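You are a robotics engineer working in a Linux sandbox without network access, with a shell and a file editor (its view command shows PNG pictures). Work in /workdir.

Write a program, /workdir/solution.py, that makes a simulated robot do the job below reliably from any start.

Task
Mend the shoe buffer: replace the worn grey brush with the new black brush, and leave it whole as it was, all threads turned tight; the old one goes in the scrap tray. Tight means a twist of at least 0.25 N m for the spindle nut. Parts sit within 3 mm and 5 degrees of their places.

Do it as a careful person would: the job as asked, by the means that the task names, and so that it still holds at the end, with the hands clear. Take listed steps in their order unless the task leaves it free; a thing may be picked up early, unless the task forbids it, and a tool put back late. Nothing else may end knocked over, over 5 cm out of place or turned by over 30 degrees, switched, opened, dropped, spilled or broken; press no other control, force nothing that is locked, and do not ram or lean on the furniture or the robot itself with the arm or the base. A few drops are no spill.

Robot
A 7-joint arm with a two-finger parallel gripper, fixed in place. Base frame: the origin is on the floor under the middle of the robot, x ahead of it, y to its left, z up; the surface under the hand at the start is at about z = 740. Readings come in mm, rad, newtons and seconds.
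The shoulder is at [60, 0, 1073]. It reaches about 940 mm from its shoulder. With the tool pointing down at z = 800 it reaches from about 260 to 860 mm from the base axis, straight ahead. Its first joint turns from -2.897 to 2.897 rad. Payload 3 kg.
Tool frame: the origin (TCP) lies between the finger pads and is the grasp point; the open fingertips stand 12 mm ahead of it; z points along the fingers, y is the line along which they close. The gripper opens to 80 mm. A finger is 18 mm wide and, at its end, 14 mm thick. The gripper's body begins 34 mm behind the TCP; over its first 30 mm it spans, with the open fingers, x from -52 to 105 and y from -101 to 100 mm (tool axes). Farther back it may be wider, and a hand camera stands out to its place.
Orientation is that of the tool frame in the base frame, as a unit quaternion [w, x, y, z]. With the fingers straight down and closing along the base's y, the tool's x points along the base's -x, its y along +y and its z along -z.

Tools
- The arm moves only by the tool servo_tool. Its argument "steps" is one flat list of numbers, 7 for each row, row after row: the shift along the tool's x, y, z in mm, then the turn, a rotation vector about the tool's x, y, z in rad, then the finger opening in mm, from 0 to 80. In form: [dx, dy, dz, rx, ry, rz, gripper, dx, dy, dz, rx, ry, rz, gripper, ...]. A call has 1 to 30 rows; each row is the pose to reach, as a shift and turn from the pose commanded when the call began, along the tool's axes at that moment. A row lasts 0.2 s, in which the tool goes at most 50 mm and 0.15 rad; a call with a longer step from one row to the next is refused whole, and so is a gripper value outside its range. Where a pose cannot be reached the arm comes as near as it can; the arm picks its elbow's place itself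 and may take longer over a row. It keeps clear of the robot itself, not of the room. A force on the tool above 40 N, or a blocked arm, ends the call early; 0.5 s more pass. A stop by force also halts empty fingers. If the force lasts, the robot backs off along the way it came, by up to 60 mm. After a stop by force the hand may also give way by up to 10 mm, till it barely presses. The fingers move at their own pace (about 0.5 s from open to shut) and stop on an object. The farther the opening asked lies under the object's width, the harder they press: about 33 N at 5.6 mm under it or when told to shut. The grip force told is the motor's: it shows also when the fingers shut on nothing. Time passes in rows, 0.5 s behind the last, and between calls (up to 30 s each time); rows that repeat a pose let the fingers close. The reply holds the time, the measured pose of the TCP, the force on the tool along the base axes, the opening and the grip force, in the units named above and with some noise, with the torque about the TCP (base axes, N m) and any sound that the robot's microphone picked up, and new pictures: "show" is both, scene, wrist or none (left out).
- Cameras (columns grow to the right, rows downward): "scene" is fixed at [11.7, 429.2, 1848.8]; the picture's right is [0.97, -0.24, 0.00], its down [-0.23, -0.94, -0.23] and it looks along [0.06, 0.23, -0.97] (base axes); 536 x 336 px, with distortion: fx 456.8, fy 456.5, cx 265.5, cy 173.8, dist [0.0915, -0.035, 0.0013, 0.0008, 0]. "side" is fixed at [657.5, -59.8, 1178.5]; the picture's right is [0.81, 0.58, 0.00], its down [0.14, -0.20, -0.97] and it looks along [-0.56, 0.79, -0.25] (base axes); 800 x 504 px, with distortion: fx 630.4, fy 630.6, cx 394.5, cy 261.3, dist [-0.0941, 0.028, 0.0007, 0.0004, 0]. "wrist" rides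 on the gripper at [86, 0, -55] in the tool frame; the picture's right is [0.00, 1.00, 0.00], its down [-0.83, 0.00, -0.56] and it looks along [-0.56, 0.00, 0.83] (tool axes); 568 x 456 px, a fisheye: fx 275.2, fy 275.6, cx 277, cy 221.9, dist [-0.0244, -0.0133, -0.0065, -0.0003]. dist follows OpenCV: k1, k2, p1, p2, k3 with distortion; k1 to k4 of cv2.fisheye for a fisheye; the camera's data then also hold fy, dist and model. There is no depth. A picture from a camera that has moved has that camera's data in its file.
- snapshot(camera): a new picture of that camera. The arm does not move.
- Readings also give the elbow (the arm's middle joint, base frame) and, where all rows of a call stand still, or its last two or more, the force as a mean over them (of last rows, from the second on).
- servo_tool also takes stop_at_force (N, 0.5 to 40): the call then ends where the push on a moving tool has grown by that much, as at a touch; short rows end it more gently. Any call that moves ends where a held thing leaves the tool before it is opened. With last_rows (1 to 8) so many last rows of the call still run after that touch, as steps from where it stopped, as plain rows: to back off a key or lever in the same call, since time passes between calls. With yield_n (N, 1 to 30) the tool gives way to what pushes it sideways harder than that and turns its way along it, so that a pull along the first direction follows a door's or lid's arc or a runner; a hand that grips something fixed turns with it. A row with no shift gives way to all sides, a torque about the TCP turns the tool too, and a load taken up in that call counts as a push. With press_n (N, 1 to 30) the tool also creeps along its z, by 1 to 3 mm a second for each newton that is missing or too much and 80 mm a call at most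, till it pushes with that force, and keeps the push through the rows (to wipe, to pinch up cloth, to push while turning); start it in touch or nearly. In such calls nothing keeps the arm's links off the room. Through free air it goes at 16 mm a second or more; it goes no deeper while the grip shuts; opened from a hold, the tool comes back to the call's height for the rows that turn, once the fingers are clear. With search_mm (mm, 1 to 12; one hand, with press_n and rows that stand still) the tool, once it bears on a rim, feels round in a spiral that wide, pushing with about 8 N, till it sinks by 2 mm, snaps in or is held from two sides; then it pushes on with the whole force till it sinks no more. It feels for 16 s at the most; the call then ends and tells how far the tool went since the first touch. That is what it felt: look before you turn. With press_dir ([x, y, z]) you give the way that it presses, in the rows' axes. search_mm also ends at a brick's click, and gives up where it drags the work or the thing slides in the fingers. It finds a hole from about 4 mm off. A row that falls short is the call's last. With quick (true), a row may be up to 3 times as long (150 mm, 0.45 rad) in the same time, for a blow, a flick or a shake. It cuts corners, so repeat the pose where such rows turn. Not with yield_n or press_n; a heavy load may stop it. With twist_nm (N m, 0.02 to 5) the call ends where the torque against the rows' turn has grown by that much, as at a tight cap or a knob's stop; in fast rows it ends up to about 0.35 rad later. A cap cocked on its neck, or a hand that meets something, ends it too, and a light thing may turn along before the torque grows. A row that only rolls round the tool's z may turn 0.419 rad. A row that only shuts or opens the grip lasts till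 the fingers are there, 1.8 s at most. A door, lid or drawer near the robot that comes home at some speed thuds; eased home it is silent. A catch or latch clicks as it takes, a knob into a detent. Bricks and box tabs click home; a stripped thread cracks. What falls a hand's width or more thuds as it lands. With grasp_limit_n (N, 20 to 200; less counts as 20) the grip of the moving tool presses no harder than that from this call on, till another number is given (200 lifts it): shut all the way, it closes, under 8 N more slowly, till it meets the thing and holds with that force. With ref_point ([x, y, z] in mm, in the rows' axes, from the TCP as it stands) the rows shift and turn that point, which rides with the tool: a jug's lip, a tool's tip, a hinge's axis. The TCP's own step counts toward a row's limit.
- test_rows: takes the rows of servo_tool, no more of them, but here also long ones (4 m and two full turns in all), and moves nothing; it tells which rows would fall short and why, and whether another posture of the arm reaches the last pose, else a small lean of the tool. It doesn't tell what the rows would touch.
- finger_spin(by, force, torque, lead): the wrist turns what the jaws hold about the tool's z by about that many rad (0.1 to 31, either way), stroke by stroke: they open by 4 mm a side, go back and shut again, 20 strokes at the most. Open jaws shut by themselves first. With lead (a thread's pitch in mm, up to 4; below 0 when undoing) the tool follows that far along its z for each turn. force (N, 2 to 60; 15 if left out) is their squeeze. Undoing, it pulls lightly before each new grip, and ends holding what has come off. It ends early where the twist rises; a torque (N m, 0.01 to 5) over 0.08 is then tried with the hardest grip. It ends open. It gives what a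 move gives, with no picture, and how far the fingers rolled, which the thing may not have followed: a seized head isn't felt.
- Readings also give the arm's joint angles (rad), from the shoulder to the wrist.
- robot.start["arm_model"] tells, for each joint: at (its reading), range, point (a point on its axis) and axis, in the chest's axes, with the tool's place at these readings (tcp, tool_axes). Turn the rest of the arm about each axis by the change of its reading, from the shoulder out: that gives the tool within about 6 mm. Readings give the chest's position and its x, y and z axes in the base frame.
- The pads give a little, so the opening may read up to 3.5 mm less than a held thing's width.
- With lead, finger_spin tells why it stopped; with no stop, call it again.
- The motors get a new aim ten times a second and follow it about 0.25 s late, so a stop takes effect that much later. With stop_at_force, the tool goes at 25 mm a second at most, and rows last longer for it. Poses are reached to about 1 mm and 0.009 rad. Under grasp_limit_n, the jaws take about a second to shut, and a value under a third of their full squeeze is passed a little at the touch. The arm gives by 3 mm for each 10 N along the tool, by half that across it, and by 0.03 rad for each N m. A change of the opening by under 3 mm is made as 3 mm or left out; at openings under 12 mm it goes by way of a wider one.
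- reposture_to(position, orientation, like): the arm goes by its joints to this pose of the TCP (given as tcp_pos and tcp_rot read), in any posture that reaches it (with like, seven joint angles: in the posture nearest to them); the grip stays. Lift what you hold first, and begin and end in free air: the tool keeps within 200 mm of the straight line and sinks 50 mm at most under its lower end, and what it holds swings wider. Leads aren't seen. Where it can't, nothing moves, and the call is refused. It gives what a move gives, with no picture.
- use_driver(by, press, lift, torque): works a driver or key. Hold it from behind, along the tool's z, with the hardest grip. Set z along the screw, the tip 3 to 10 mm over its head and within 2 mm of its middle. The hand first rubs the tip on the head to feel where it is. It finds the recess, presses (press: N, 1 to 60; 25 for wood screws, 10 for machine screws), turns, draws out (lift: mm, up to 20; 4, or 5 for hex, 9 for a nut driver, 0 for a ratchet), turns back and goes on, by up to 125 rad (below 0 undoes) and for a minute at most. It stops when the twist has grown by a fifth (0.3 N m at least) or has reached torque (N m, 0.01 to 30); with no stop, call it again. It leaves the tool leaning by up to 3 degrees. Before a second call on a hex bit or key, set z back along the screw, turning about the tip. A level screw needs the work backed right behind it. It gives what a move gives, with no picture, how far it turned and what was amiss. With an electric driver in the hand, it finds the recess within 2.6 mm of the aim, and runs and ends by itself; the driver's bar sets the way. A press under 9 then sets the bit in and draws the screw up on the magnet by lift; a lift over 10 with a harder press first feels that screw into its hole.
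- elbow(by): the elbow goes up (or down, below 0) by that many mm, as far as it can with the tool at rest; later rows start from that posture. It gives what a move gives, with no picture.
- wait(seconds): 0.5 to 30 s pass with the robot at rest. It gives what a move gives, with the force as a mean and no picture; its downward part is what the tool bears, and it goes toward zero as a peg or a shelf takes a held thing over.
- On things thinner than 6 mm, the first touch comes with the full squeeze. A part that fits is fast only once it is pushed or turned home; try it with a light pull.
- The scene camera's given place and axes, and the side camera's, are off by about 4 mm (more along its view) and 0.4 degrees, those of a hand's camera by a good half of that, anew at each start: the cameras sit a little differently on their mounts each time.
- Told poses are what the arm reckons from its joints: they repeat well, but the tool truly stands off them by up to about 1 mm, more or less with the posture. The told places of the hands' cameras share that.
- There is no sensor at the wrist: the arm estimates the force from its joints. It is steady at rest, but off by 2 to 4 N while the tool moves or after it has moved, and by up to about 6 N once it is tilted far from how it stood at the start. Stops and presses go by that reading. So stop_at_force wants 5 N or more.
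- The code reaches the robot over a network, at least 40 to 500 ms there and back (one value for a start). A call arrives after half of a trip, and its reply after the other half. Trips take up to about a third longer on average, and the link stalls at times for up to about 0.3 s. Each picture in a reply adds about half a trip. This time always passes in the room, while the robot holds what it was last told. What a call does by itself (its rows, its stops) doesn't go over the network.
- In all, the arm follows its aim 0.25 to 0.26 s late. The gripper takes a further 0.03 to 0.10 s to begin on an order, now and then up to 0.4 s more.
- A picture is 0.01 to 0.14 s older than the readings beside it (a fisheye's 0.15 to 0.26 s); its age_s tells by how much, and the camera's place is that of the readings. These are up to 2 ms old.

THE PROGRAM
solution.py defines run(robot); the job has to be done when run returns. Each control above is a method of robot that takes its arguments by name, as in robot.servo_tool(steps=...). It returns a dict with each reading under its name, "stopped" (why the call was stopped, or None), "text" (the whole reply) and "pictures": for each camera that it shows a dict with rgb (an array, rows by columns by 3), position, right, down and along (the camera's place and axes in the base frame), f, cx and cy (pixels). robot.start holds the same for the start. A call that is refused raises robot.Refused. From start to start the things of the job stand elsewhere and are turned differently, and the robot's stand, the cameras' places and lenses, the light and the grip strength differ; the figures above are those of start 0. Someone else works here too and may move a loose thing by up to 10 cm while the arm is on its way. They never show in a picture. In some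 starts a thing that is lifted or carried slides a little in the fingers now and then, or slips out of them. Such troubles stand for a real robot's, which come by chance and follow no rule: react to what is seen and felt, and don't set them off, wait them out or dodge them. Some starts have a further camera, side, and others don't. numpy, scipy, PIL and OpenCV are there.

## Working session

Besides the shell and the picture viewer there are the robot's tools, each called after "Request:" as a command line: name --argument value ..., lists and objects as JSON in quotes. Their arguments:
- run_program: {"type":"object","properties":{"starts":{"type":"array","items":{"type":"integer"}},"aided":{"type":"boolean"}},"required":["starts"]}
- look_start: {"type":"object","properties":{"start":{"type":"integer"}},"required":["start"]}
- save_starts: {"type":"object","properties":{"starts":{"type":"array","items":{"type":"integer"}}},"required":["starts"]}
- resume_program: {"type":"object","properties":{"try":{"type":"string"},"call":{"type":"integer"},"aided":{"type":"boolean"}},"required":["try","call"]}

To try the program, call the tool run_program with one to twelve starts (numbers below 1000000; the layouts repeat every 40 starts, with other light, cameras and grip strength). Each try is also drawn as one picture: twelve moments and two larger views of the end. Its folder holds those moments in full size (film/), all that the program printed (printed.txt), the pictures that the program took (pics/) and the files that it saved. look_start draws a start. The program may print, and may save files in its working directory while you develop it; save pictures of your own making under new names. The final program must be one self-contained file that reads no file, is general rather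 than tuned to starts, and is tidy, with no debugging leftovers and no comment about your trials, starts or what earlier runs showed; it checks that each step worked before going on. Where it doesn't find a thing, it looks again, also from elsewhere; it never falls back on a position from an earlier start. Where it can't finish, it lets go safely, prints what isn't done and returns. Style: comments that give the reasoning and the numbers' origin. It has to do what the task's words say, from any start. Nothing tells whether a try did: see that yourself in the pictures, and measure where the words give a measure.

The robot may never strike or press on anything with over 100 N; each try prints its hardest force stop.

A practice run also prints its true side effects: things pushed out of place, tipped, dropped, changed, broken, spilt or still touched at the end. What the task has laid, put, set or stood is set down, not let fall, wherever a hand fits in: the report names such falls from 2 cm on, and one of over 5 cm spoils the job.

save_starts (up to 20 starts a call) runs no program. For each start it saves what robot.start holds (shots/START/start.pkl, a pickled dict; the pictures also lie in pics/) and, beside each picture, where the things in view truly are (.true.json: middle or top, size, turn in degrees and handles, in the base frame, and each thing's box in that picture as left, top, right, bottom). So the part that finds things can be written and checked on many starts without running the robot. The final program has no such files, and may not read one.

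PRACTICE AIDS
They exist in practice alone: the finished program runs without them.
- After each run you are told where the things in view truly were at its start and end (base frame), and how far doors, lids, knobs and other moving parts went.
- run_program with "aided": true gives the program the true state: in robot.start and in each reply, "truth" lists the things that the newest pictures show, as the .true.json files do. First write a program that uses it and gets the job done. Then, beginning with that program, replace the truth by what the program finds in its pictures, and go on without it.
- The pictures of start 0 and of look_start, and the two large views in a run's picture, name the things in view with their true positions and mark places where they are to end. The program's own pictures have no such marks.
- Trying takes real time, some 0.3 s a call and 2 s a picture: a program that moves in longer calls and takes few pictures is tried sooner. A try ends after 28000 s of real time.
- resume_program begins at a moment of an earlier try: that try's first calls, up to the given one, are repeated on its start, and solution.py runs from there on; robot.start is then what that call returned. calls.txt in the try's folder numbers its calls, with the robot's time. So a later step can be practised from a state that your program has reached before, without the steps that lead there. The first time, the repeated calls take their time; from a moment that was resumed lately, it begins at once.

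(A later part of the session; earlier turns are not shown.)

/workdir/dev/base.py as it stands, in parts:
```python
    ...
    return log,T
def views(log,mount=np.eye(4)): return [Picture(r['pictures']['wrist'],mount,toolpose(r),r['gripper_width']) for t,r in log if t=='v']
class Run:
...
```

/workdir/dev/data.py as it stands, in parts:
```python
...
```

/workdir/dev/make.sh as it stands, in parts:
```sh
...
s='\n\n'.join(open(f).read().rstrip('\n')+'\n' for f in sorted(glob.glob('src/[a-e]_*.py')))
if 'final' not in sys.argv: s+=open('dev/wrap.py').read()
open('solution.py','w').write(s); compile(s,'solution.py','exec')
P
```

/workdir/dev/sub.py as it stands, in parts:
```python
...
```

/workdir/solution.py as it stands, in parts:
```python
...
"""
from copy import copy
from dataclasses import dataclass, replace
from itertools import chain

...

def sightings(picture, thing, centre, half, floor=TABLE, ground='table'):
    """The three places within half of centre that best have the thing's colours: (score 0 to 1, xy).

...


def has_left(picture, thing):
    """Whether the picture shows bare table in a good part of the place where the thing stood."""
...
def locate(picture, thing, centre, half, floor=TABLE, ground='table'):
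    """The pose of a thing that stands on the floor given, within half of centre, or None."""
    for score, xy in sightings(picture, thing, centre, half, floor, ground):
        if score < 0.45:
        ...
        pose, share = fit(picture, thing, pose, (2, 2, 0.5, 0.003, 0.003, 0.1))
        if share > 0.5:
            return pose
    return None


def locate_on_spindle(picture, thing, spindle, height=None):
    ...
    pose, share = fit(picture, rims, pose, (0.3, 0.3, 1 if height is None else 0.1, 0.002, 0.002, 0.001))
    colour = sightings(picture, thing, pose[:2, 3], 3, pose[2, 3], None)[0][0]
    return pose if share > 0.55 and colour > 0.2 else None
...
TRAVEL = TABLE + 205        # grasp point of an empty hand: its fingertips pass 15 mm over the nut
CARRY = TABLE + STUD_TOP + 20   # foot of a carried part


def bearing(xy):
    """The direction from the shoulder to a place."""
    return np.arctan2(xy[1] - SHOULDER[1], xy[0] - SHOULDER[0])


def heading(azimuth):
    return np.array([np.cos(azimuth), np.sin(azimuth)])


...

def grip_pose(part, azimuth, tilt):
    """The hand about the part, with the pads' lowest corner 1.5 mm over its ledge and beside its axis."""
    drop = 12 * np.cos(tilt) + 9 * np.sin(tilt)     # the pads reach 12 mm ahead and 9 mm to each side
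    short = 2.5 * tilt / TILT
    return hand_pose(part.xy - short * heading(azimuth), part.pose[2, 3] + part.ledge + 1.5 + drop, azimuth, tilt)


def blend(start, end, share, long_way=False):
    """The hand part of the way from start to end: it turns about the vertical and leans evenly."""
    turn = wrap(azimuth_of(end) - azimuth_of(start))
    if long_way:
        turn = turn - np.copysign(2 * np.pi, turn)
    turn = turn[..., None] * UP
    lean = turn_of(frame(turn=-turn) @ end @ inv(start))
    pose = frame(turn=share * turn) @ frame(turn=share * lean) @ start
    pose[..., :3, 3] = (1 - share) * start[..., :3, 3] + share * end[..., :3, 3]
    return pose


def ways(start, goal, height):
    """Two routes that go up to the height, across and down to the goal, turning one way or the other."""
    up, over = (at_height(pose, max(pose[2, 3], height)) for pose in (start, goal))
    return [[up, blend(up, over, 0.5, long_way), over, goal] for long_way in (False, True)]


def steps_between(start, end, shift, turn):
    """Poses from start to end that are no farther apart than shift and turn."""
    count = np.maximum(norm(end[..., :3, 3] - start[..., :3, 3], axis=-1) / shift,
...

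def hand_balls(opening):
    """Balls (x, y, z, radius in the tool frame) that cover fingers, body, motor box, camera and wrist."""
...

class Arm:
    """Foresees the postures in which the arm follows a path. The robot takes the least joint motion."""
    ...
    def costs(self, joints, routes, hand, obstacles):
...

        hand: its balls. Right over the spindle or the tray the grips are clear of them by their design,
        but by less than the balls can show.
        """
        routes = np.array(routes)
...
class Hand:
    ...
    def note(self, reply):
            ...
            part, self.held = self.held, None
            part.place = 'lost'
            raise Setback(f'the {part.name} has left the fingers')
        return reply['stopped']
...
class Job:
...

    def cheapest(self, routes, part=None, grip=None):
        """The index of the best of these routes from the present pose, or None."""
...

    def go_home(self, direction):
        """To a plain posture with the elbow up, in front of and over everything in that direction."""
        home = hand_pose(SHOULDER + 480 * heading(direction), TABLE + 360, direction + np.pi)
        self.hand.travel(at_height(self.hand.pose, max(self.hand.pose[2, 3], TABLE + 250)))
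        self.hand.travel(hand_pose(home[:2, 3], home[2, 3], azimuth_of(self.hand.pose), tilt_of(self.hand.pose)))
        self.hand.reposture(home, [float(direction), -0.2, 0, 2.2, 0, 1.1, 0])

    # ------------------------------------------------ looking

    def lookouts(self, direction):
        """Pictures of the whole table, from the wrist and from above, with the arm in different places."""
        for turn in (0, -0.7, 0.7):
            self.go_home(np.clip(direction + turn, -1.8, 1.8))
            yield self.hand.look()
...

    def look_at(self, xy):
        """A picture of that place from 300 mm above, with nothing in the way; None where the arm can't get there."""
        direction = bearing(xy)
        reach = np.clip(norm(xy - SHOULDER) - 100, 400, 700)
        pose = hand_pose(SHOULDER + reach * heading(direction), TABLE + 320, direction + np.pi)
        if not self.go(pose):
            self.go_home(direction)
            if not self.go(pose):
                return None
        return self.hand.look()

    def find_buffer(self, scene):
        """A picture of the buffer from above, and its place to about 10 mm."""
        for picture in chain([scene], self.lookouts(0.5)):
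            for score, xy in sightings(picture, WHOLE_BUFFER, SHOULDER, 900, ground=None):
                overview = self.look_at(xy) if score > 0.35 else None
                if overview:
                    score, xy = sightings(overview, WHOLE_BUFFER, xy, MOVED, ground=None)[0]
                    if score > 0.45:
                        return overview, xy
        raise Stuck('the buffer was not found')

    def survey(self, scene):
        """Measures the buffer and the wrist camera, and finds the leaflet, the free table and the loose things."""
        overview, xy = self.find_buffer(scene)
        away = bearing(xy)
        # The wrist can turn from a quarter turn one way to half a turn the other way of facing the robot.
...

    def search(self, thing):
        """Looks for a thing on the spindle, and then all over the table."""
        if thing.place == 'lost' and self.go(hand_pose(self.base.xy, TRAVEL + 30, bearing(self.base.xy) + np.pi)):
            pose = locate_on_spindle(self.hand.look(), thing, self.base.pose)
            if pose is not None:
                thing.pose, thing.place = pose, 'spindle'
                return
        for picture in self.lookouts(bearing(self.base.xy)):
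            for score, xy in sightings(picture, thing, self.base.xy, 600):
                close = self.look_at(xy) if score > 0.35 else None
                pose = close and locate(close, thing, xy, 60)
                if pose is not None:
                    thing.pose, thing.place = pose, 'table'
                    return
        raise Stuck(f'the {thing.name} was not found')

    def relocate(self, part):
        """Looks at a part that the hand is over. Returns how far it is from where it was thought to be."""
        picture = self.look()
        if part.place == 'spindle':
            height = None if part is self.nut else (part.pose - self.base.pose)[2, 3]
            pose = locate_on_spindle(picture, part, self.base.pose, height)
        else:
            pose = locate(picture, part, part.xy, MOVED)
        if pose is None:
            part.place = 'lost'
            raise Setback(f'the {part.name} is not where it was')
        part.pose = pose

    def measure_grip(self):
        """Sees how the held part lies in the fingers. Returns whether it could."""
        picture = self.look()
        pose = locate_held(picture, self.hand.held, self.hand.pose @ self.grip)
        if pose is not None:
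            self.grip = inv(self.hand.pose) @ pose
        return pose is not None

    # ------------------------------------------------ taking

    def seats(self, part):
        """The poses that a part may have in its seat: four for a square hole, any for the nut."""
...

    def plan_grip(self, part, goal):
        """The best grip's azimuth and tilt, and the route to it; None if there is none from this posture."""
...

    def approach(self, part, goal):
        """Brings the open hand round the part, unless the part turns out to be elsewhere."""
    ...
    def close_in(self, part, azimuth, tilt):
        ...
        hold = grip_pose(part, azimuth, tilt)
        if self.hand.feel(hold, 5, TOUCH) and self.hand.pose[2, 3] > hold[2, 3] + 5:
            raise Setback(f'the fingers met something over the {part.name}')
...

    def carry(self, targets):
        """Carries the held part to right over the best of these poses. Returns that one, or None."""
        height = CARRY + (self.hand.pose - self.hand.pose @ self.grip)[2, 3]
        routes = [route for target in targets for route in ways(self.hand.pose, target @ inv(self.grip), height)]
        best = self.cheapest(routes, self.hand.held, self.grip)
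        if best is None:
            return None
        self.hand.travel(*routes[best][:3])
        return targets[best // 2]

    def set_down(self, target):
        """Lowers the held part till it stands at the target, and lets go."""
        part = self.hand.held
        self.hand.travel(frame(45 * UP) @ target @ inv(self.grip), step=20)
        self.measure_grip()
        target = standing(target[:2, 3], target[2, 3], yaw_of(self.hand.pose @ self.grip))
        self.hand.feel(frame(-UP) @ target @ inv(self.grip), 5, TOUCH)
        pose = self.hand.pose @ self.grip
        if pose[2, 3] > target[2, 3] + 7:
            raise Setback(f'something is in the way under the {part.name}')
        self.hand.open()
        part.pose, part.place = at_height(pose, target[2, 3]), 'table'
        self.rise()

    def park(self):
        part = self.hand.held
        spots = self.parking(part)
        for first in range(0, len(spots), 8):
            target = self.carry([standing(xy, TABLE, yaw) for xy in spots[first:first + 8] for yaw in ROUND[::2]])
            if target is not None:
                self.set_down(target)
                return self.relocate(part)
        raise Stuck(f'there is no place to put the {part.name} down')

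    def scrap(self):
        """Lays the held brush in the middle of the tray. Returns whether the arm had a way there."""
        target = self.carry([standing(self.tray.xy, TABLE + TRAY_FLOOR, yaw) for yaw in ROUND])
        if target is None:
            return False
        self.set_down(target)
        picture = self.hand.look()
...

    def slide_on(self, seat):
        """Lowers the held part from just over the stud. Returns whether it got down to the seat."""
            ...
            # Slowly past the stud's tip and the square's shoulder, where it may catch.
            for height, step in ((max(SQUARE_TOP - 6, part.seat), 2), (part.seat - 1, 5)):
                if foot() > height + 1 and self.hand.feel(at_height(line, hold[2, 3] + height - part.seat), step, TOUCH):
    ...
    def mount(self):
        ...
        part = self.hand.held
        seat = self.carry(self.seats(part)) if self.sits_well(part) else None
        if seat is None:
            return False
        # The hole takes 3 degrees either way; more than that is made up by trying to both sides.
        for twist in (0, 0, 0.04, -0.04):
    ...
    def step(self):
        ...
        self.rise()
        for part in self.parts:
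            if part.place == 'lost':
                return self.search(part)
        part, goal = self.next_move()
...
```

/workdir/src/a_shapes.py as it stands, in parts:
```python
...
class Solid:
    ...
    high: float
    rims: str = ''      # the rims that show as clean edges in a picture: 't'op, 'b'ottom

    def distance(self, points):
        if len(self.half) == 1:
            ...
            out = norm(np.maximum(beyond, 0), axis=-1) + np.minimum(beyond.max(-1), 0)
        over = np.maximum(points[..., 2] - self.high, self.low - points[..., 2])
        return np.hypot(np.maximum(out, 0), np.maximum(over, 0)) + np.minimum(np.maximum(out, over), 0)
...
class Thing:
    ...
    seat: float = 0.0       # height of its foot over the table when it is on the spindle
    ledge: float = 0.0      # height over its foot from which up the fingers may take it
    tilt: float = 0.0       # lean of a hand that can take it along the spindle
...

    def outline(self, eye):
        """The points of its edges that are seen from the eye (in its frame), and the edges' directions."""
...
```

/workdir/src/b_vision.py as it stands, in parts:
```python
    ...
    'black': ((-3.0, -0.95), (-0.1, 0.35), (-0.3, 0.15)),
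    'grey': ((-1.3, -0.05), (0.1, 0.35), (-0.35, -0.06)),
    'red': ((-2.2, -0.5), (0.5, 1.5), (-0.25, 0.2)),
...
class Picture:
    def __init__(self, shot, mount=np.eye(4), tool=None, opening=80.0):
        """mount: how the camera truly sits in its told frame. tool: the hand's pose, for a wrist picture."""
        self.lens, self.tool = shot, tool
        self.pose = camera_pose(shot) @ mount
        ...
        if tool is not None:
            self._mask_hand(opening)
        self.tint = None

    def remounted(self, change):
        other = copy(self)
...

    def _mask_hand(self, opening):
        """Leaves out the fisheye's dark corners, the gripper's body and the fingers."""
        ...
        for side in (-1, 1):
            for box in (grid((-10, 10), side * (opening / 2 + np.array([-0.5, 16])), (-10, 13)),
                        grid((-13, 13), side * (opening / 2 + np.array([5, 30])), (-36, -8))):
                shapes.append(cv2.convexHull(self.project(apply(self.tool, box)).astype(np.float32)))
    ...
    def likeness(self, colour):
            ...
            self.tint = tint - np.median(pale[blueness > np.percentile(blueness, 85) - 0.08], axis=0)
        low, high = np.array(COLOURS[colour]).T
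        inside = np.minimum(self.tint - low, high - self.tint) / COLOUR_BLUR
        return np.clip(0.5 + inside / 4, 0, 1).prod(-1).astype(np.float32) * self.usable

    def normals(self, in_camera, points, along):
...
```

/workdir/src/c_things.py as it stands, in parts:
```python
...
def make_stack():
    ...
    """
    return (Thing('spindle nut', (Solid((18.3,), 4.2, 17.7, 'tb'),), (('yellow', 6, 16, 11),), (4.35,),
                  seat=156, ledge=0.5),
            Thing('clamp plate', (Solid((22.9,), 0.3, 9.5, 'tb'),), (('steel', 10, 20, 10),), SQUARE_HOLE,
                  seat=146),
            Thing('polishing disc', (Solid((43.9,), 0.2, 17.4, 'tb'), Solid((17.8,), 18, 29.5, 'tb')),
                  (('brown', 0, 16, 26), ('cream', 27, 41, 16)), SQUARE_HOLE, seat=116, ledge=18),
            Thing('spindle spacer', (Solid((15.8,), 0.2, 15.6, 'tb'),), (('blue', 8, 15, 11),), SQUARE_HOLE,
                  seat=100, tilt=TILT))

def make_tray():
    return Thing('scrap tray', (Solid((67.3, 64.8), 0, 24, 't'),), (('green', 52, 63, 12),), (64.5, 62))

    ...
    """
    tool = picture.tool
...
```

View /workdir/view/m.png

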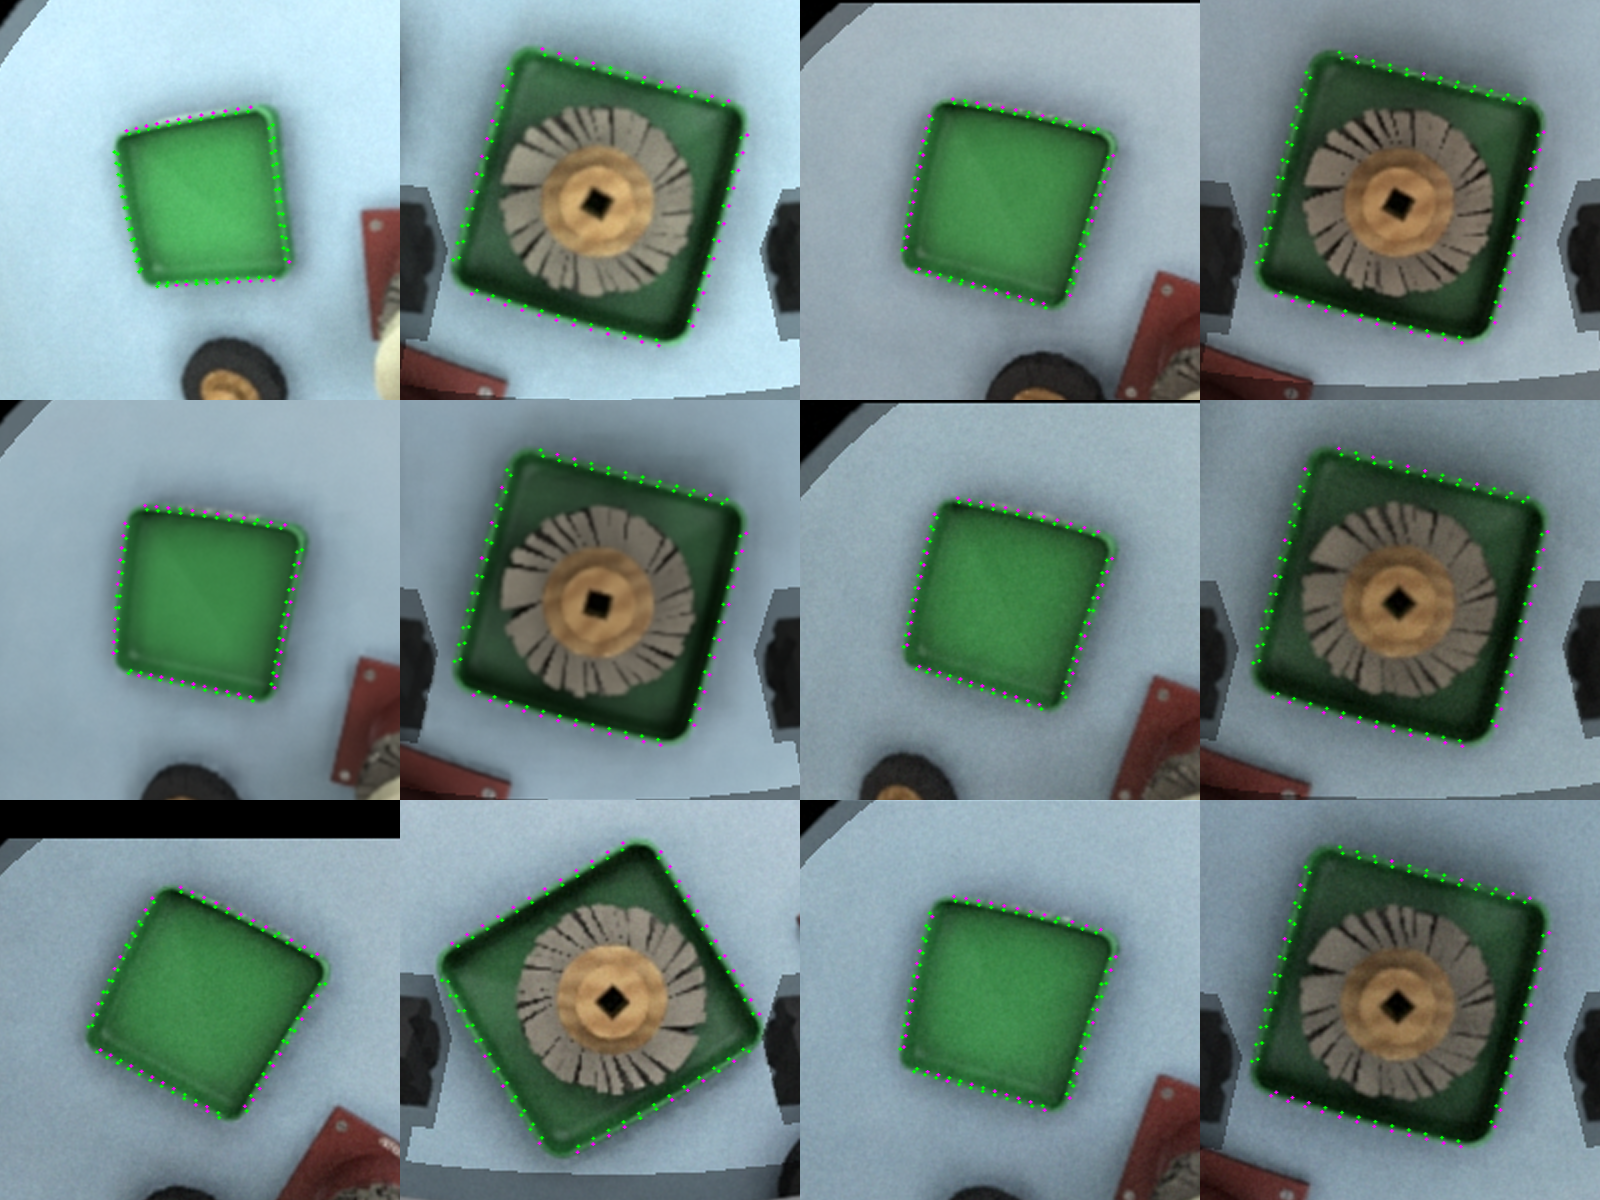

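```bash
cd /workdir; cat > dev/tray.py <<'P'
exec(open('dev/base.py').read())
data=[]
for name in ('016_start0','016_start1','016_start2','016_start4','016_start5','016_start6','016_start7'):
    R=Run(name)
    ns=[n for n in R.looks() if R.log[n][0].startswith('scrap.look')][:1]
    for n in [2]+ns:
        p=R.pic(n); 
        if n==2: p=p.remounted(R.log[ns[0]][2]['mount'])
        t=R.truth(n,'scrap tray')
        if t is None: continue
        data.append((p,standing(t['centre'],740,np.radians(t['yaw']))))
for half in ((67.3,64.8),(66.5,64),(65.8,63.3),(65,62.5)):
    T=Thing('t',(Solid(half,0,24,'t'),),(('green',52,63,12),))
    print(half,np.array([fit(p,T,pose,(2,2,.5,.003,.003,.1))[1] for p,pose in data]))
for rings in ((('green',52,63,12),),(('green',55,70,18),),(('green',58,72,20),),(('green',52,75,20),)):
    T=Thing('t',(Solid((66,63.5),0,24,'t'),),rings)
    s=[sightings(p,T,pose[:2,3]+(20,-30),130)[0] for p,pose in data]
    print(rings,np.array([a for a,b in s]),np.array([norm(b-pose[:2,3]) for (a,b),(p,pose) in zip(s,data)]).round())
    print('   ',np.array([(lambda q: -1 if q is None else norm((q-pose)[:2,3]))(locate(p,T,pose[:2,3]+(20,-30),130)) for p,pose in data]))
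P
python dev/tray.py
```

```text
(67.3, 64.8) [0.77 0.58 0.62 0.79 0.5  0.5  0.52 0.58 0.54 0.73 0.54 0.9  0.56 0.67]
(66.5, 64) [0.73 0.69 0.85 1.   0.67 0.94 0.92 0.85 0.81 0.75 0.92 0.98 0.77 0.75]
(65.8, 63.3) [0.98 0.65 0.94 0.52 1.   0.79 1.   0.62 0.85 0.54 0.9  0.83 0.98 0.77]
(65, 62.5) [1.   0.98 0.81 1.   1.   1.   0.92 1.   0.9  1.   0.88 1.   0.92 1.  ]
(('green', 52, 63, 12),) [1.   0.69 1.   0.69 1.   0.69 1.   0.68 1.   0.81 1.   0.7  1.   0.69] [14.  9.  8.  8.  7.  4. 10. 10.  8.  4. 10.  8. 10. 12.]
    [2.77 1.56 1.16 0.26 1.86 3.34 1.82 1.72 0.77 3.37 3.2  1.29 2.39 7.97]
(('green', 55, 70, 18),) [0.95 0.74 0.96 0.74 0.96 0.76 0.96 0.72 0.96 0.81 0.96 0.74 0.96 0.71] [4. 3. 4. 2. 4. 4. 4. 2. 1. 4. 4. 4. 6. 4.]
    [ 2.77  0.22  1.16 -1.    1.79  4.68  1.82  2.63  0.78  3.37  3.23  1.73  2.4   0.63]
(('green', 58, 72, 20),) [0.91 0.73 0.92 0.74 0.92 0.74 0.93 0.71 0.92 0.79 0.93 0.72 0.92 0.71] [2. 3. 4. 2. 1. 4. 4. 2. 1. 1. 4. 4. 4. 4.]
    [ 6.03  0.22  1.16 -1.    1.79  4.68  1.82  2.63  0.78  2.04  3.23  1.73  2.4   1.26]
(('green', 52, 75, 20),) [0.9  0.68 0.9  0.69 0.9  0.69 0.91 0.66 0.9  0.77 0.91 0.68 0.9  0.66] [4. 2. 4. 2. 1. 4. 4. 2. 1. 4. 4. 4. 6. 1.]
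    [ 2.77  0.22  1.16 -1.    1.79  4.68  1.82  2.63  0.78  3.37  3.23  1.73  2.4   0.63]
```

```bash
cd /workdir; cat > dev/rings.py <<'P'
exec(open('dev/base.py').read())
from collections import defaultdict
def ringscores(p,thing,xy,floor=740):
    out=[]
    for colour,inner,outer,h in thing.rings+(('table',thing.radius+8,thing.radius+18,0),):
        pts=grid(span(outer,2),span(outer,2)); r=norm(pts,axis=1); pts=pts[(r>=inner)&(r<=outer)]
        px=p.project(np.c_[pts+xy,np.full(len(pts),floor+h)])
        seen=sample(p.usable,px).mean()
        out.append((sample(p.likeness(colour),px).mean()/max(seen,.6),seen))
    return np.array(out)
S=defaultdict(list)
for k in (0,1,2,4,5,6,7):
    R=Run(f'016_start{k}')
    ns=[n for n in R.looks() if 'wrist' in R.log[n][1]['pictures'] and n>10 and n<200][::2]
    for n in ns:
        p=R.pic(n)
        for t in R.log[n][1].get('truth',[]):
            if t['name'] in THING and 'centre' in t and t['tilt']==0:
                th=THING[t['name']]; floor=t['centre'][2]-th.height/2
                if floor>746 or norm(np.array(t['centre'])-p.pose[:3,3])>450: continue
                s=ringscores(p,th,np.array(t['centre'][:2]),floor)
                if s[:,1].min()<.8 or R.log[n][2]['held']: continue
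                S[t['name']].append(s[:,0])
                if th is worn: S['worn as black'].append(ringscores(p,fresh,np.array(t['centre'][:2]),floor)[:,0])
                if th is fresh: S['black as worn'].append(ringscores(p,worn,np.array(t['centre'][:2]),floor)[:,0])
for k,v in S.items():
    v=np.array(v); print(k,len(v)); print(np.percentile(v,[0,5,50,95,100],axis=0).T)
P
python dev/rings.py
```

```text
black brush 42
[[0.47 0.95 0.99 1.   1.  ]
 [0.5  0.88 1.   1.   1.  ]
 [0.31 0.46 0.78 0.94 0.98]]
black as worn 42
[[0.47 0.95 0.99 1.   1.  ]
 [0.   0.   0.27 0.5  0.57]
 [0.31 0.46 0.78 0.94 0.98]]
scrap tray 49
[[0.08 0.35 0.73 0.98 0.99]
 [0.5  0.54 0.94 1.   1.  ]]
spindle nut 52
[[0.45 0.51 0.99 1.   1.  ]
 [0.34 0.46 0.82 1.   1.  ]]
clamp plate 47
[[0.5  0.54 0.73 0.98 1.  ]
 [0.57 0.77 0.99 1.   1.  ]]
polishing disc 41
[[0.39 0.6  0.9  0.96 0.96]
 [0.49 0.58 0.95 1.   1.  ]
 [0.65 0.66 0.94 0.98 0.99]]
worn grey brush 20
[[0.67 0.79 0.99 1.   1.  ]
 [0.93 0.95 0.99 0.99 1.  ]
 [0.   0.   0.   0.02 0.02]]
worn as black 20
[[0.67 0.79 0.99 1.   1.  ]
 [0.01 0.02 0.03 0.08 0.11]
 [0.   0.   0.   0.02 0.02]]
spindle spacer 11
[[0.9  0.9  0.96 0.98 0.99]
 [0.77 0.82 0.95 1.   1.  ]]
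```

```bash
cd /workdir; mkdir -p old && cp -r src old/src_016 && python - <<'P'
exec(open('dev/sub.py').read())
# ---- shapes
sub('a','''    rims: str = ''      # the rims that show as clean edges in a picture: 't'op, 'b'ottom
''','''    rims: str = ''      # the rims that show as clean edges in a picture: 't'op, 'b'ottom
    wall: float = 0.0   # the thickness of its wall, if it is hollow
''')
sub('a','''        over = np.maximum(points[..., 2] - self.high''','''        if self.wall:
            out = np.maximum(out, -out - self.wall)
        over = np.maximum(points[..., 2] - self.high''')
between('a','''    ledge: float = 0.0''','''    def outline''','''    ledge: float = 0.0      # for a part too wide for the fingers: the height of its hub's foot
    tilt: float = 0.0       # lean of a hand that can take it along the spindle
    soft: float = 0.0       # for a part that gives in the grip: the opening at which it begins to
    two_faced: bool = False  # whether it is the same upside down
    pose: np.ndarray = None
    place: str = 'table'    # upright on it; or 'spindle', 'tray', 'hand', 'lost', or 'astray' anywhere else

    @property
    def xy(self):
        return self.pose[:2, 3]

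    @property
    def height(self):
        return np.ceil(max(solid.high for solid in self.solids))

    @property
    def radius(self):
        return max(norm(solid.half) for solid in self.solids)

    def middle(self, pose):
        """The middle of the piece that the fingers take."""
        return pose[:3, 3] + pose[:3, 2] * (self.ledge + self.height) / 2

    def lowest(self, pose):
        """The height of a round thing's lowest point."""
        return pose[2, 3] + min(z * pose[2, 2] - solid.half[0] * norm(pose[2, :2])
                                for solid in self.solids for z in (solid.low, solid.high))

''')
# ---- vision
sub('b',"'grey': ((-1.3, -0.05)","'grey': ((-0.95, -0.05)")
sub('b',"        self.tint = None\n\n","        self.tint, self.likenesses = None, {}\n\n")
sub('b','''        low, high = np.array(COLOURS[colour]).T
        inside = np.minimum(self.tint - low, high - self.tint) / COLOUR_BLUR
        return np.clip(0.5 + inside / 4, 0, 1).prod(-1).astype(np.float32) * self.usable
''','''        if colour not in self.likenesses:
            low, high = np.array(COLOURS[colour]).T
            inside = np.minimum(self.tint - low, high - self.tint) / COLOUR_BLUR
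            self.likenesses[colour] = np.clip(0.5 + inside / 4, 0, 1).prod(-1).astype(np.float32) * self.usable
        return self.likenesses[colour]
''')
# ---- things
sub('c','''(4.35,),
                  seat=156, ledge=0.5),''','''(4.35,),
                  seat=156),''')
sub('c',"                  seat=146),","                  seat=146, two_faced=True),")
sub('c',"SQUARE_HOLE, seat=116, ledge=18),","SQUARE_HOLE, seat=116, ledge=18, soft=35),")
sub('c',"seat=100, tilt=TILT))","seat=100, tilt=TILT, two_faced=True))")
sub('c',"""    return Thing('scrap tray', (Solid((67.3, 64.8), 0, 24, 't'),), (('green', 52, 63, 12),), (64.5, 62))""",
"""    return Thing('scrap tray', (Solid((67.5, 65), 0, 24, wall=3),), (('green', 55, 70, 18),), (65, 62.5))""")
sub('c','''    tool = picture.tool
    fits = []
''','''    tool = picture.tool
    if picture.opening < thing.soft:
        # A squashed part looks like a whole one seen through a lens that is stretched between the fingers.
        stretch = tool @ np.diag([1, thing.soft / picture.opening, 1, 1]) @ inv(tool)
        picture = picture.remounted(inv(picture.pose) @ stretch @ picture.pose)
    fits = []
''')
sub('b',"self.lens, self.tool = shot, tool","self.lens, self.tool, self.opening = shot, tool, opening")
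sub('b',"self._mask_hand(opening)","self._mask_hand()")
sub('b',"def _mask_hand(self, opening):","def _mask_hand(self):")
sub('b',"side * (opening / 2 + np.array([-0.5, 16]))","side * (self.opening / 2 + np.array([-0.5, 16]))")
sub('b',"side * (opening / 2 + np.array([5, 30]))","side * (self.opening / 2 + np.array([5, 30]))")
P
python dev/rings.py | grep -A3 "black as\|worn grey"
cat > dev/held.py <<'P'
exec(open('dev/base.py').read())
for name in ('016_start1','016_start6','016_start4','016_start7'):
    R=Run(name)
    ns=[n for n in R.looks() if R.log[n][2]['held']=='polishing disc' and R.log[n][1]['gripper_width']<33][:8]
    for n in ns:
        p=R.pic(n); j=R.log[n][2]; tool=p.tool; t=R.truth(n,'polishing disc')
        exp=tool@frame((0,0,31.5),(np.pi,0,0)); exp=standing(exp[:2,3],exp[2,3],np.radians(t['yaw']))
        q=locate_held(p,disc,exp)
        print(name,n,None if q is None else (q[:3,3]+15*q[:3,2]-t['centre'],round(wrap(np.degrees(yaw_of(q))-t['yaw'],90),1),np.degrees(lean_of(q)).round(1)))
P
python dev/held.py
```

```text
black as worn 42
[[0.47 0.95 0.99 1.   1.  ]
 [0.   0.   0.   0.01 0.36]
 [0.31 0.46 0.78 0.94 0.98]]
--
worn grey brush 20
[[0.67 0.79 0.99 1.   1.  ]
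 [0.89 0.91 0.95 0.97 0.99]
 [0.   0.   0.   0.02 0.02]]
016_start1 143 (array([0.8 , 0.71, 0.12]), np.float64(0.0), np.float64(0.0))
016_start1 146 (array([0.32, 0.15, 0.76]), np.float64(-0.0), np.float64(0.0))
016_start1 158 (array([1.06, 0.19, 0.85]), np.float64(0.6), np.float64(0.0))
016_start1 161 (array([0.59, 0.9 , 0.07]), np.float64(0.5), np.float64(0.0))
016_start1 173 (array([1.03, 0.63, 0.39]), np.float64(-0.6), np.float64(0.0))
016_start1 176 (array([1.1 , 0.39, 0.51]), np.float64(-0.4), np.float64(0.0))
016_start1 188 (array([0.92, 1.08, 0.18]), np.float64(-0.4), np.float64(0.0))
016_start1 190 (array([0.07, 0.37, 0.29]), np.float64(-0.1), np.float64(0.0))
016_start6 143 (array([1.74, 0.04, 0.33]), np.float64(-0.2), np.float64(0.0))
016_start6 146 (array([ 1.29, -0.25, -0.27]), np.float64(0.3), np.float64(0.0))
016_start6 158 (array([0.83, 0.44, 0.5 ]), np.float64(-0.5), np.float64(0.1))
016_start6 161 (array([0.89, 0.42, 0.36]), np.float64(-0.1), np.float64(0.1))
016_start6 173 (array([ 1.37, -0.45,  0.34]), np.float64(-0.3), np.float64(0.1))
016_start6 176 (array([1.44, 0.32, 0.3 ]), np.float64(0.6), np.float64(0.1))
016_start6 188 (array([1.43, 0.83, 0.9 ]), np.float64(0.6), np.float64(0.0))
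016_start6 190 (array([1.63, 0.41, 0.14]), np.float64(-0.1), np.float64(0.0))
016_start4 142 (array([0.59, 0.58, 0.6 ]), np.float64(-0.4), np.float64(0.0))
016_start4 145 (array([1.27, 1.25, 0.96]), np.float64(-0.2), np.float64(5.0))
016_start4 157 (array([0.83, 0.94, 0.31]), np.float64(-0.5), np.float64(0.0))
016_start4 160 (array([0.87, 1.5 , 0.02]), np.float64(-0.4), np.float64(5.4))
016_start4 172 (array([1.43, 1.21, 0.95]), np.float64(-1.1), np.float64(0.0))
016_start4 174 (array([1.31, 1.03, 0.72]), np.float64(0.1), np.float64(0.0))
016_start4 177 (array([1.45, 0.26, 0.47]), np.float64(-0.3), np.float64(7.1))
016_start4 189 (array([0.53, 1.09, 0.28]), np.float64(-1.2), np.float64(0.0))
016_start7 139 (array([ 0.88, -1.32,  0.93]), np.float64(-0.5), np.float64(0.0))
016_start7 142 (array([ 1.42, -1.55,  1.14]), np.float64(-0.5), np.float64(6.0))
016_start7 159 (array([ 0.24, -1.05, -0.12]), np.float64(-0.9), np.float64(0.0))
016_start7 162 (array([ 0.51, -1.09, -0.26]), np.float64(-0.0), np.float64(5.2))
016_start7 174 (array([ 1.02, -1.75,  0.45]), np.float64(0.1), np.float64(0.0))
016_start7 177 (array([ 0.82, -2.  ,  1.19]), np.float64(-0.8), np.float64(5.7))
016_start7 189 (array([ 1.01, -1.44,  0.36]), np.float64(-0.1), np.float64(0.0))
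016_start7 192 (array([ 1.66, -2.04,  1.28]), np.float64(0.5), np.float64(5.2))
```

```bash
cd /workdir; python - <<'P'
exec(open('dev/sub.py').read())
sub('c','''        if share > 0.5:
            return pose
    return None
''','''        if share > 0.7:
            return pose
    return None


def locate_astray(pictures, thing, centre):
    return None
''')
between('d','def grip_pose','def blend','''def grip_pose(part, azimuth, tilt):
    """The hand about the part, with the pads' lowest corner 2 mm over its ledge or over what it lies on."""
    middle = part.middle(part.pose)
    hand = hand_pose(middle, middle[2], azimuth, tilt) @ frame((0, 0, -3.5))
    normal, level = UP, part.lowest(part.pose)
    if part.ledge:
        normal, level = part.pose[:3, 2], part.pose[:3, 2] @ part.pose[:3, 3] + part.ledge
    corners = apply(hand, grid((-9, 9), [0], [12]))     # the pads reach 12 mm ahead and 9 mm to each side
    return frame(normal * max(level + 2 - (corners @ normal).min(), 0)) @ hand


def righting_tilt(axis):
    """The hand's tilt at which a held part stands upright; axis is the part's, in the tool frame."""
    return np.arctan2(axis[0], -axis[2])


def resting_pose(part, grip):
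    """The held part on a floor at the origin, as upright as it gets before the hand's body meets that floor."""
    for tilt in np.linspace(righting_tilt(grip[:3, 2]), 0, 90):
        hand = hand_pose((0, 0), 0, 0, tilt)
        pose = hand @ grip
        if (apply(hand, BODY[:, :3])[:, 2] - BODY[:, 3]).min() > part.lowest(pose) + 5:
            break
    return frame(-np.r_[pose[:2, 3], part.lowest(pose)]) @ pose


''')
between('d','def hand_balls','class Arm','')
sub('d','''CARRY = TABLE + STUD_TOP + 20   # foot of a carried part
''','''CARRY = TABLE + STUD_TOP + 20   # foot of a carried part
TILTS = (-0.35, 0, TILT / 2, TILT)  # at the table: beyond these the camera or the motor box comes too near it

# Balls (x, y, z, radius in the tool frame) that cover the hand. The fingers feel their way and need no margin.
FINGERS = grid((-6, 6), (-OPEN / 2 - 7, OPEN / 2 + 7), (9, -8), [1])
BODY = np.r_[grid([0], (-OPEN / 2 - 14, OPEN / 2 + 14), [-22], [13]),       # the fingers' roots
             grid((-11, 11), span(91, 26), (-44, -85), [11]),               # their housing
             grid([-42], (-15, 15), (-54, -66), [11]),                      # the motor box
             [[90, 0, -65, 24], [55, 0, -80, 12], [0, -55, -120, 33]],      # the camera, its arm, the plug
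             grid([0], [0], (-130, -170, -207), [52])]                      # the wrist
''')
sub('d','''        hand: its balls. Right over the spindle or the tray the grips are clear of them by their design,
        but by less than the balls can show.
''','''        hand: its balls. Right over the spindle the grips are clear of the stack by their design, but by
        less than the balls can show.
''')

between('e','    def cheapest','    def go_home','''    def cheapest(self, routes, part=None, grip=None, drawbacks=0):
        """The index of the best of these routes from the present pose, or None.

        part is the one that the hand goes for, or carries with the grip given.
        """
        balls = np.r_[FINGERS, BODY]
        if grip is not None:
            rim = apply(grip, loop((part.radius,), part.height)[0][::4])
            balls = np.r_[balls, np.c_[rim, np.zeros(len(rim))]]
        costs = drawbacks + self.arm.costs(self.hand.joints, [[self.hand.pose] + route for route in routes],
                                           balls, self.obstacles(part))
        return costs.argmin() if np.isfinite(costs.min()) else None

    def go(self, *poses):
        """Takes the empty hand to the best of these poses in free air. Returns whether there was a way."""
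        routes = [route for pose in poses for route in ways(self.hand.pose, pose, TRAVEL)]
        best = self.cheapest(routes)
        if best is not None:
            self.hand.travel(*routes[best])
        return best is not None

    def safe_height(self):
        """Where the hand and what it holds are over everything."""
        if not self.hand.held:
            return TRAVEL
        return max(TRAVEL, CARRY + self.hand.pose[2, 3] - self.hand.held.lowest(self.hand.pose @ self.grip))

    def rise(self):
        if not self.hand.held and self.hand.opening < OPEN:
            self.hand.open()
        if self.hand.pose[2, 3] < self.safe_height() - 3:
            self.hand.travel(at_height(self.hand.pose, self.safe_height()), step=12)

''')
between('e','    def go_home','    # ------------------------------------------------ looking','''    def go_home(self, direction):
        """To a plain posture with the elbow up, in front of and over everything in that direction."""
        direction = np.clip(direction, -1.8, 1.8)       # farther round, the arm comes near the mast
        home = hand_pose(SHOULDER + 480 * heading(direction), TABLE + 360, direction + np.pi)
        if self.hand.pose[2, 3] < home[2, 3] - 20:
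            # A change of posture swings wide, so the hand first gets higher than the leaflet.
            level = hand_pose(home[:2, 3], home[2, 3], azimuth_of(self.hand.pose), tilt_of(self.hand.pose))
            with suppress(Setback):
                self.hand.travel(at_height(self.hand.pose, max(self.hand.pose[2, 3], TABLE + 250)), level)
        self.hand.reposture(home, [float(direction), -0.2, 0, 2.2, 0, 1.1, 0])

''')
sub('a','from copy import copy\n','from contextlib import suppress\nfrom copy import copy\n')
sub('e','self.go_home(np.clip(direction + turn, -1.8, 1.8))','self.go_home(direction + turn)')
between('e','    def look_at','    def survey','''    def look_at(self, xy):
        """A picture of that place from 300 mm above, with nothing in the way; None where the arm can't get there."""
        direction = bearing(xy)
        reach = np.clip(norm(xy - SHOULDER) - 100, 400, 700)
        pose = hand_pose(SHOULDER + reach * heading(direction), TABLE + 320, direction + np.pi)
        if not self.go(pose):
            self.go_home(direction)
            if not self.go(pose):
                return None
        return self.look()

    def find_buffer(self, scene):
        """A picture of the buffer from above, and its place to about 10 mm."""
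        for picture in chain([scene], self.lookouts(0.5)):
            for score, xy in sightings([picture], WHOLE_BUFFER, SHOULDER, 900, ground=None):
                if score < 0.35:
                    break
                self.go_home(bearing(xy))
                overview = self.look_at(xy)
                if overview:
                    score, xy = sightings([overview], WHOLE_BUFFER, xy, MOVED, ground=None)[0]
                    if score > 0.45:
                        return overview, xy
        raise Stuck('the buffer was not found')

''')
between('e','    def search','    def measure_grip','''    def search(self, thing):
        """Looks for a thing round its last place, and then all over the table."""
        last = self.base.xy if thing.pose is None else thing.xy
        tried = []
        for picture in chain([self.look_at(last)], self.lookouts(bearing(self.base.xy))):
            for score, xy in sightings([picture], thing, last, 600, ground=None) if picture else ():
                if score > 0.3 and all(norm(xy - other) > 30 for other in tried):
                    tried.append(xy)
                    if self.examine(thing, xy):
                        return
        if not self.examine(thing, self.base.xy):
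            raise Stuck(f'the {thing.name} was not found')

    def examine(self, thing, xy):
        """Looks at a place from two sides. Returns whether the thing is there, however it lies."""
        pictures, azimuths = [], ROUND
        for _ in range(2):
            if not self.go(*(hand_pose(xy, TRAVEL + 20, azimuth) for azimuth in azimuths)):
                return False
            pictures.append(self.look())
            azimuths = ROUND[np.cos(ROUND - azimuth_of(self.hand.pose)) < 0]
        pose = locate(pictures[1], thing, xy, 60) if thing is self.tray else locate_astray(pictures, thing, xy)
        if pose is None:
            return False
        thing.pose, thing.place = pose, 'astray'
        if norm(thing.middle(pose)[:2] - self.base.xy) < 8:
            thing.place = 'spindle'
        elif lean_of(pose) < 0.08 and pose[2, 3] < TABLE + 2.5:
            thing.place = 'table'
        return True

    def relocate(self, part):
        """Looks at a part that the hand is over, and notes its pose."""
        picture = self.look()
        if part.place == 'table':
            pose = locate(picture, part, part.xy, MOVED)
        elif part.place == 'spindle' and lean_of(part.pose) < 0.04:
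            height = None if part is self.nut else (part.pose - self.base.pose)[2, 3]
            pose = locate_on_spindle(picture, part, self.base.pose, height)
        else:
            pose, share = fit(picture, part, part.pose, (1, 1, 1, 0.02, 0.02, 0.1))
            pose = pose if share > 0.5 else None
        if pose is None:
            part.place = 'lost'
            raise Setback(f'the {part.name} is not where it was')
        part.pose = pose

''')
between('e','    def plan_grip','    def approach','''    def best_grip(self, part, grips, onward=False):
        """Of grips (azimuth, tilt, drawback): the best one's azimuth and tilt, and the route to it; or None.

        With onward, the arm must also have a way from there to the part's seat.
        """
        choices, grip = [], None
        for azimuth, tilt, drawback in grips:
            hold = grip_pose(part, azimuth, tilt)
            height = max(TRAVEL, CARRY + hold[2, 3] - part.lowest(part.pose))
            sequels = [[]]
            if onward:
                grip = inv(hold) @ part.pose
                sequels = [way for seat in self.seats(part) for way in ways(hold, seat @ inv(grip), height)]
            choices += [(azimuth, tilt, route + sequel, drawback)
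                        for route in ways(self.hand.pose, hold, height) for sequel in sequels]
        if not choices:
            return None
        *_, routes, drawbacks = zip(*choices)
        best = self.cheapest(routes, part, grip, np.array(drawbacks))
        return None if best is None else choices[best][:3]

    def plan_grip(self, part, goal):
        """The grip that serves the goal best, as best_grip gives it."""
        axis = part.pose[:3, 2]
        azimuths = ROUND + np.arctan2(axis[1], axis[0])
        if part.place == 'spindle' or (goal == 'spindle' and lean_of(part.pose) < 0.1):
            # A leaning hand has few ways to stand at the spindle, so its grip must suit one of them.
            plan = self.best_grip(part, grid(azimuths, [part.tilt], [0]), onward=goal == 'spindle' and part.tilt > 0)
            if plan or part.place == 'spindle':
                return plan
        # Any other grip can still take the part to a better place, and should set it as upright as can be.
        grips = []
        for azimuth, tilt in grid(azimuths, TILTS):
            in_hand = axis @ hand_pose((0, 0), 0, azimuth, tilt)[:3, :3]
            # The pads must lie flat on its round side, and can get at a hub only from the hub's side.
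            if abs(in_hand[1]) < 0.1 and (in_hand[2] < -0.5 or not part.ledge):
                righting = righting_tilt(in_hand)
                grips.append((azimuth, tilt, abs(tilt) + 20 * abs(righting - np.clip(righting, TILTS[0], TILTS[-1]))))
        return self.best_grip(part, grips)

''')
sub('e','''        if self.hand.feel(hold, 5, TOUCH) and''','''        if self.hand.feel(hold, 3, TOUCH) and''')
between('e','    def carry','    def slide_on','''    def carry(self, targets):
        """Carries the held part to right over the best of these poses. Returns that one's index, or None."""
        routes = [route for target in targets
                  for route in ways(self.hand.pose, target @ inv(self.grip), self.safe_height())]
        best = self.cheapest(routes, self.hand.held, self.grip)
        if best is None:
            return None
        self.hand.travel(*routes[best][:3])
        return best // 2

    def lay(self, places, floor, azimuths):
        """Sets the held part down at the best of these places. Returns whether the arm had a way to one."""
        part = self.hand.held
        spots = np.array([standing(xy, floor, azimuth) for xy in places for azimuth in azimuths])
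        targets = spots @ resting_pose(part, self.grip)
        best = self.carry(targets)
        if best is None:
            return False
        self.hand.travel(frame(45 * UP) @ targets[best] @ inv(self.grip), step=20)
        self.measure_grip()     # it may have slid on the way
        target = spots[best] @ resting_pose(part, self.grip)
        self.hand.feel(frame(-UP) @ target @ inv(self.grip), 3, TOUCH)
        if part.lowest(self.hand.pose @ self.grip) > floor + 7:
            self.spots = self.spots[norm(self.spots - target[:2, 3], axis=1) > 60]
            raise Setback(f'something is in the way under the {part.name}')
        self.hand.open()
        part.pose, part.place = standing(target[:2, 3], floor, yaw_of(target)), 'table'
        self.rise()
        return True

    def park(self):
        """Sets the held part on the table. One that was taken from its side tips onto its face there."""
        part = self.hand.held
        spots = self.parking(part)
        for first in range(0, len(spots), 8):
            if self.lay(spots[first:first + 8], TABLE, ROUND[::2]):
                return self.relocate(part)
        raise Stuck(f'there is no place to put the {part.name} down')

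    def scrap(self):
        """Lays the held brush in the middle of the tray. Returns whether the arm had a way there."""
        if not self.lay([self.tray.xy], TABLE + TRAY_FLOOR, ROUND):
            return False
        picture = self.hand.look()
        tray = locate(picture, self.tray, self.tray.xy, MOVED)
        brush = locate(picture, self.worn, self.worn.xy, MOVED, TABLE + TRAY_FLOOR, None)
        # The tray's inside leaves the brush 12 mm each way.
        if tray is None or brush is None or np.abs((inv(tray) @ brush)[:2, 3]).max() > 20:
            self.worn.place = self.tray.place = 'lost'
            raise Setback('the worn brush is not seen in the tray')
        self.tray.pose, self.worn.pose, self.worn.place = tray, brush, 'tray'
        return True

    def sits_well(self, part):
        """Whether the held part lies so that the hand's body will pass the spindle, and is still well held."""
        meant = inv(grip_pose(replace(part, pose=np.eye(4)), 0, part.tilt))
        slide = (part.middle(self.grip) - part.middle(meant)) @ meant[:3, :3]
        return norm(slide[:2]) < 3 and -7 < slide[2] < 3 and self.grip[:3, 2] @ meant[:3, 2] > np.cos(0.1)

''')
sub('e','''        seat = self.carry(self.seats(part)) if self.sits_well(part) else None
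        if seat is None:
            return False
''','''        best = self.carry(self.seats(part)) if self.sits_well(part) else None
        if best is None:
            return False
        seat = self.seats(part)[best]
''')
sub('e',"(part.seat - 1, 5)):","(part.seat - 1, 3)):")
sub('e',"        for part in self.parts:\n            if part.place == 'lost':\n                return self.search(part)","        for thing in (self.tray, *self.parts):\n            if thing.place == 'lost':\n                return self.search(thing)")
# the place where a part slipped is where to look first
sub('d',"            part.place = 'lost'\n","            part.pose, part.place = standing(self.pose[:2, 3], TABLE), 'lost'\n")

# sightings from several pictures
between('c','def sightings','def has_left','''def sightings(pictures, thing, centre, half, floor=TABLE, ground='table'):
    """The three places within half of centre that best have the thing's colours: (score 0 to 1, xy).

    ground is the colour that must lie around it; that tells the parts from their pictures on the leaflet.
    """
    step = 3.0
    rings = thing.rings + (((ground, thing.radius + 8, thing.radius + 18, 0),) if ground else ())
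    kernel = span(step * np.ceil(max(ring[2] for ring in rings) / step), step)
    radius = np.hypot(kernel[:, None], kernel)
    offsets = span(half + kernel[-1], step)
    cells = centre + grid(offsets, offsets).reshape(len(offsets), -1, 2)
    score = 1.0
    for picture, (colour, inner, outer, height) in product(pictures, rings):
        ring = ((radius >= inner) & (radius <= outer)).astype(np.float32)
        pixels = picture.project(np.dstack([cells, np.full(cells.shape[:2], floor + height)]))
        alike, seen = (cv2.filter2D(sample(layer, pixels), -1, ring / ring.sum())
                       for layer in (picture.likeness(colour), picture.usable))
        score = score * np.maximum(alike, 0) / np.maximum(seen, 0.6)
    score = score ** (1 / len(rings) / len(pictures)) * (np.abs(cells - centre).max(-1) <= half)
    found = []
    for _ in range(3):
        peak = np.unravel_index(score.argmax(), score.shape)
        found.append((score[peak], cells[peak]))
        score[norm(cells - cells[peak], axis=-1) < 40] = 0
    return found


''')
sub('a','from itertools import chain','from itertools import chain, product')
sub('c','in sightings(picture, thing, centre, half, floor, ground):','in sightings([picture], thing, centre, half, floor, ground):')
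sub('c','colour = sightings(picture, thing,','colour = sightings([picture], thing,')
P
cat > dev/drops.py <<'P'

# ======== dev: drop the parts in odd poses and take two views of each
import random
def _park(self):
    part = self.hand.held; rng = random.Random(repr(self.base.xy) + part.name)
    spots = self.parking(replace(part, tilt=TILT))
    small = not part.ledge
    tilt0 = tilt_of(self.hand.pose)
    tilt = (rng.choice([1.2, 1.5, 1.9, 2.3]) if tilt0 < .3 else rng.choice([-.5, -.8, 1.6])) if small else tilt0 + rng.choice([-.7, .5])
    for first in range(0, 40, 8):
        targets = [hand_pose(xy, TABLE + 170 + 70 * (tilt > 1.6), az, tilt) @ self.grip for xy in spots[first:first + 8] for az in ROUND[::2]]
        best = self.carry(targets)
        if best is not None: break
        tilt = tilt0 + (tilt - tilt0) * .8
    self.hand.travel(targets[best] @ inv(self.grip))
    xy = self.hand.pose[:2, 3]
    self.hand.open(); self.hand.stand(10); self.rise(); self.go_home(bearing(xy))
    picture = self.look_at(xy)
    t = next((t for t in self.hand.reply['truth'] if t['name'] == part.name), None)
    if t:
        xy = np.array(t['centre'][:2]) + [rng.uniform(-10, 10), rng.uniform(-10, 10)]
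        self.examine(part, xy)
        print(part.name, round(tilt, 2), t['centre'], t['tilt'])
    part.pose, part.place = standing(xy, TABLE), 'table'
    part.rings0 = part.rings
Job.park = _park
Job.look = lambda self: self.hand.look()
def _scrap(self):
    self.park()
    # the envelope: at which height does the empty hand touch the table?
    xy = self.parking(self.fresh)[0]
    for tilt in ([-.52, -.7] if self.base.xy[1] > 300 else [1.0, 1.1]):
        if self.go(*(hand_pose(xy, TABLE + 65, az, tilt) for az in ROUND)):
            self.hand.feel(at_height(self.hand.pose, TABLE + 20), 1.5, 6)
            print('touch', np.degrees(tilt_of(self.hand.pose)), self.hand.pose[2, 3] - TABLE, self.hand.reply['contact_force'], self.hand.reply['stopped'])
            self.rise()
    raise Stuck('end of the experiment')
Job.scrap = _scrap
P
sed -i "s#^if 'final' not in sys.argv: s+=open('dev/wrap.py').read()#if 'final' not in sys.argv: s+=''.join(open(f'dev/{a}.py').read() for a in sys.argv[1:])+open('dev/wrap.py').read()#" dev/make.sh; dev/make.sh drops; python -m pyflakes solution.py 2>/dev/null | head
```

```text
(no output)
```

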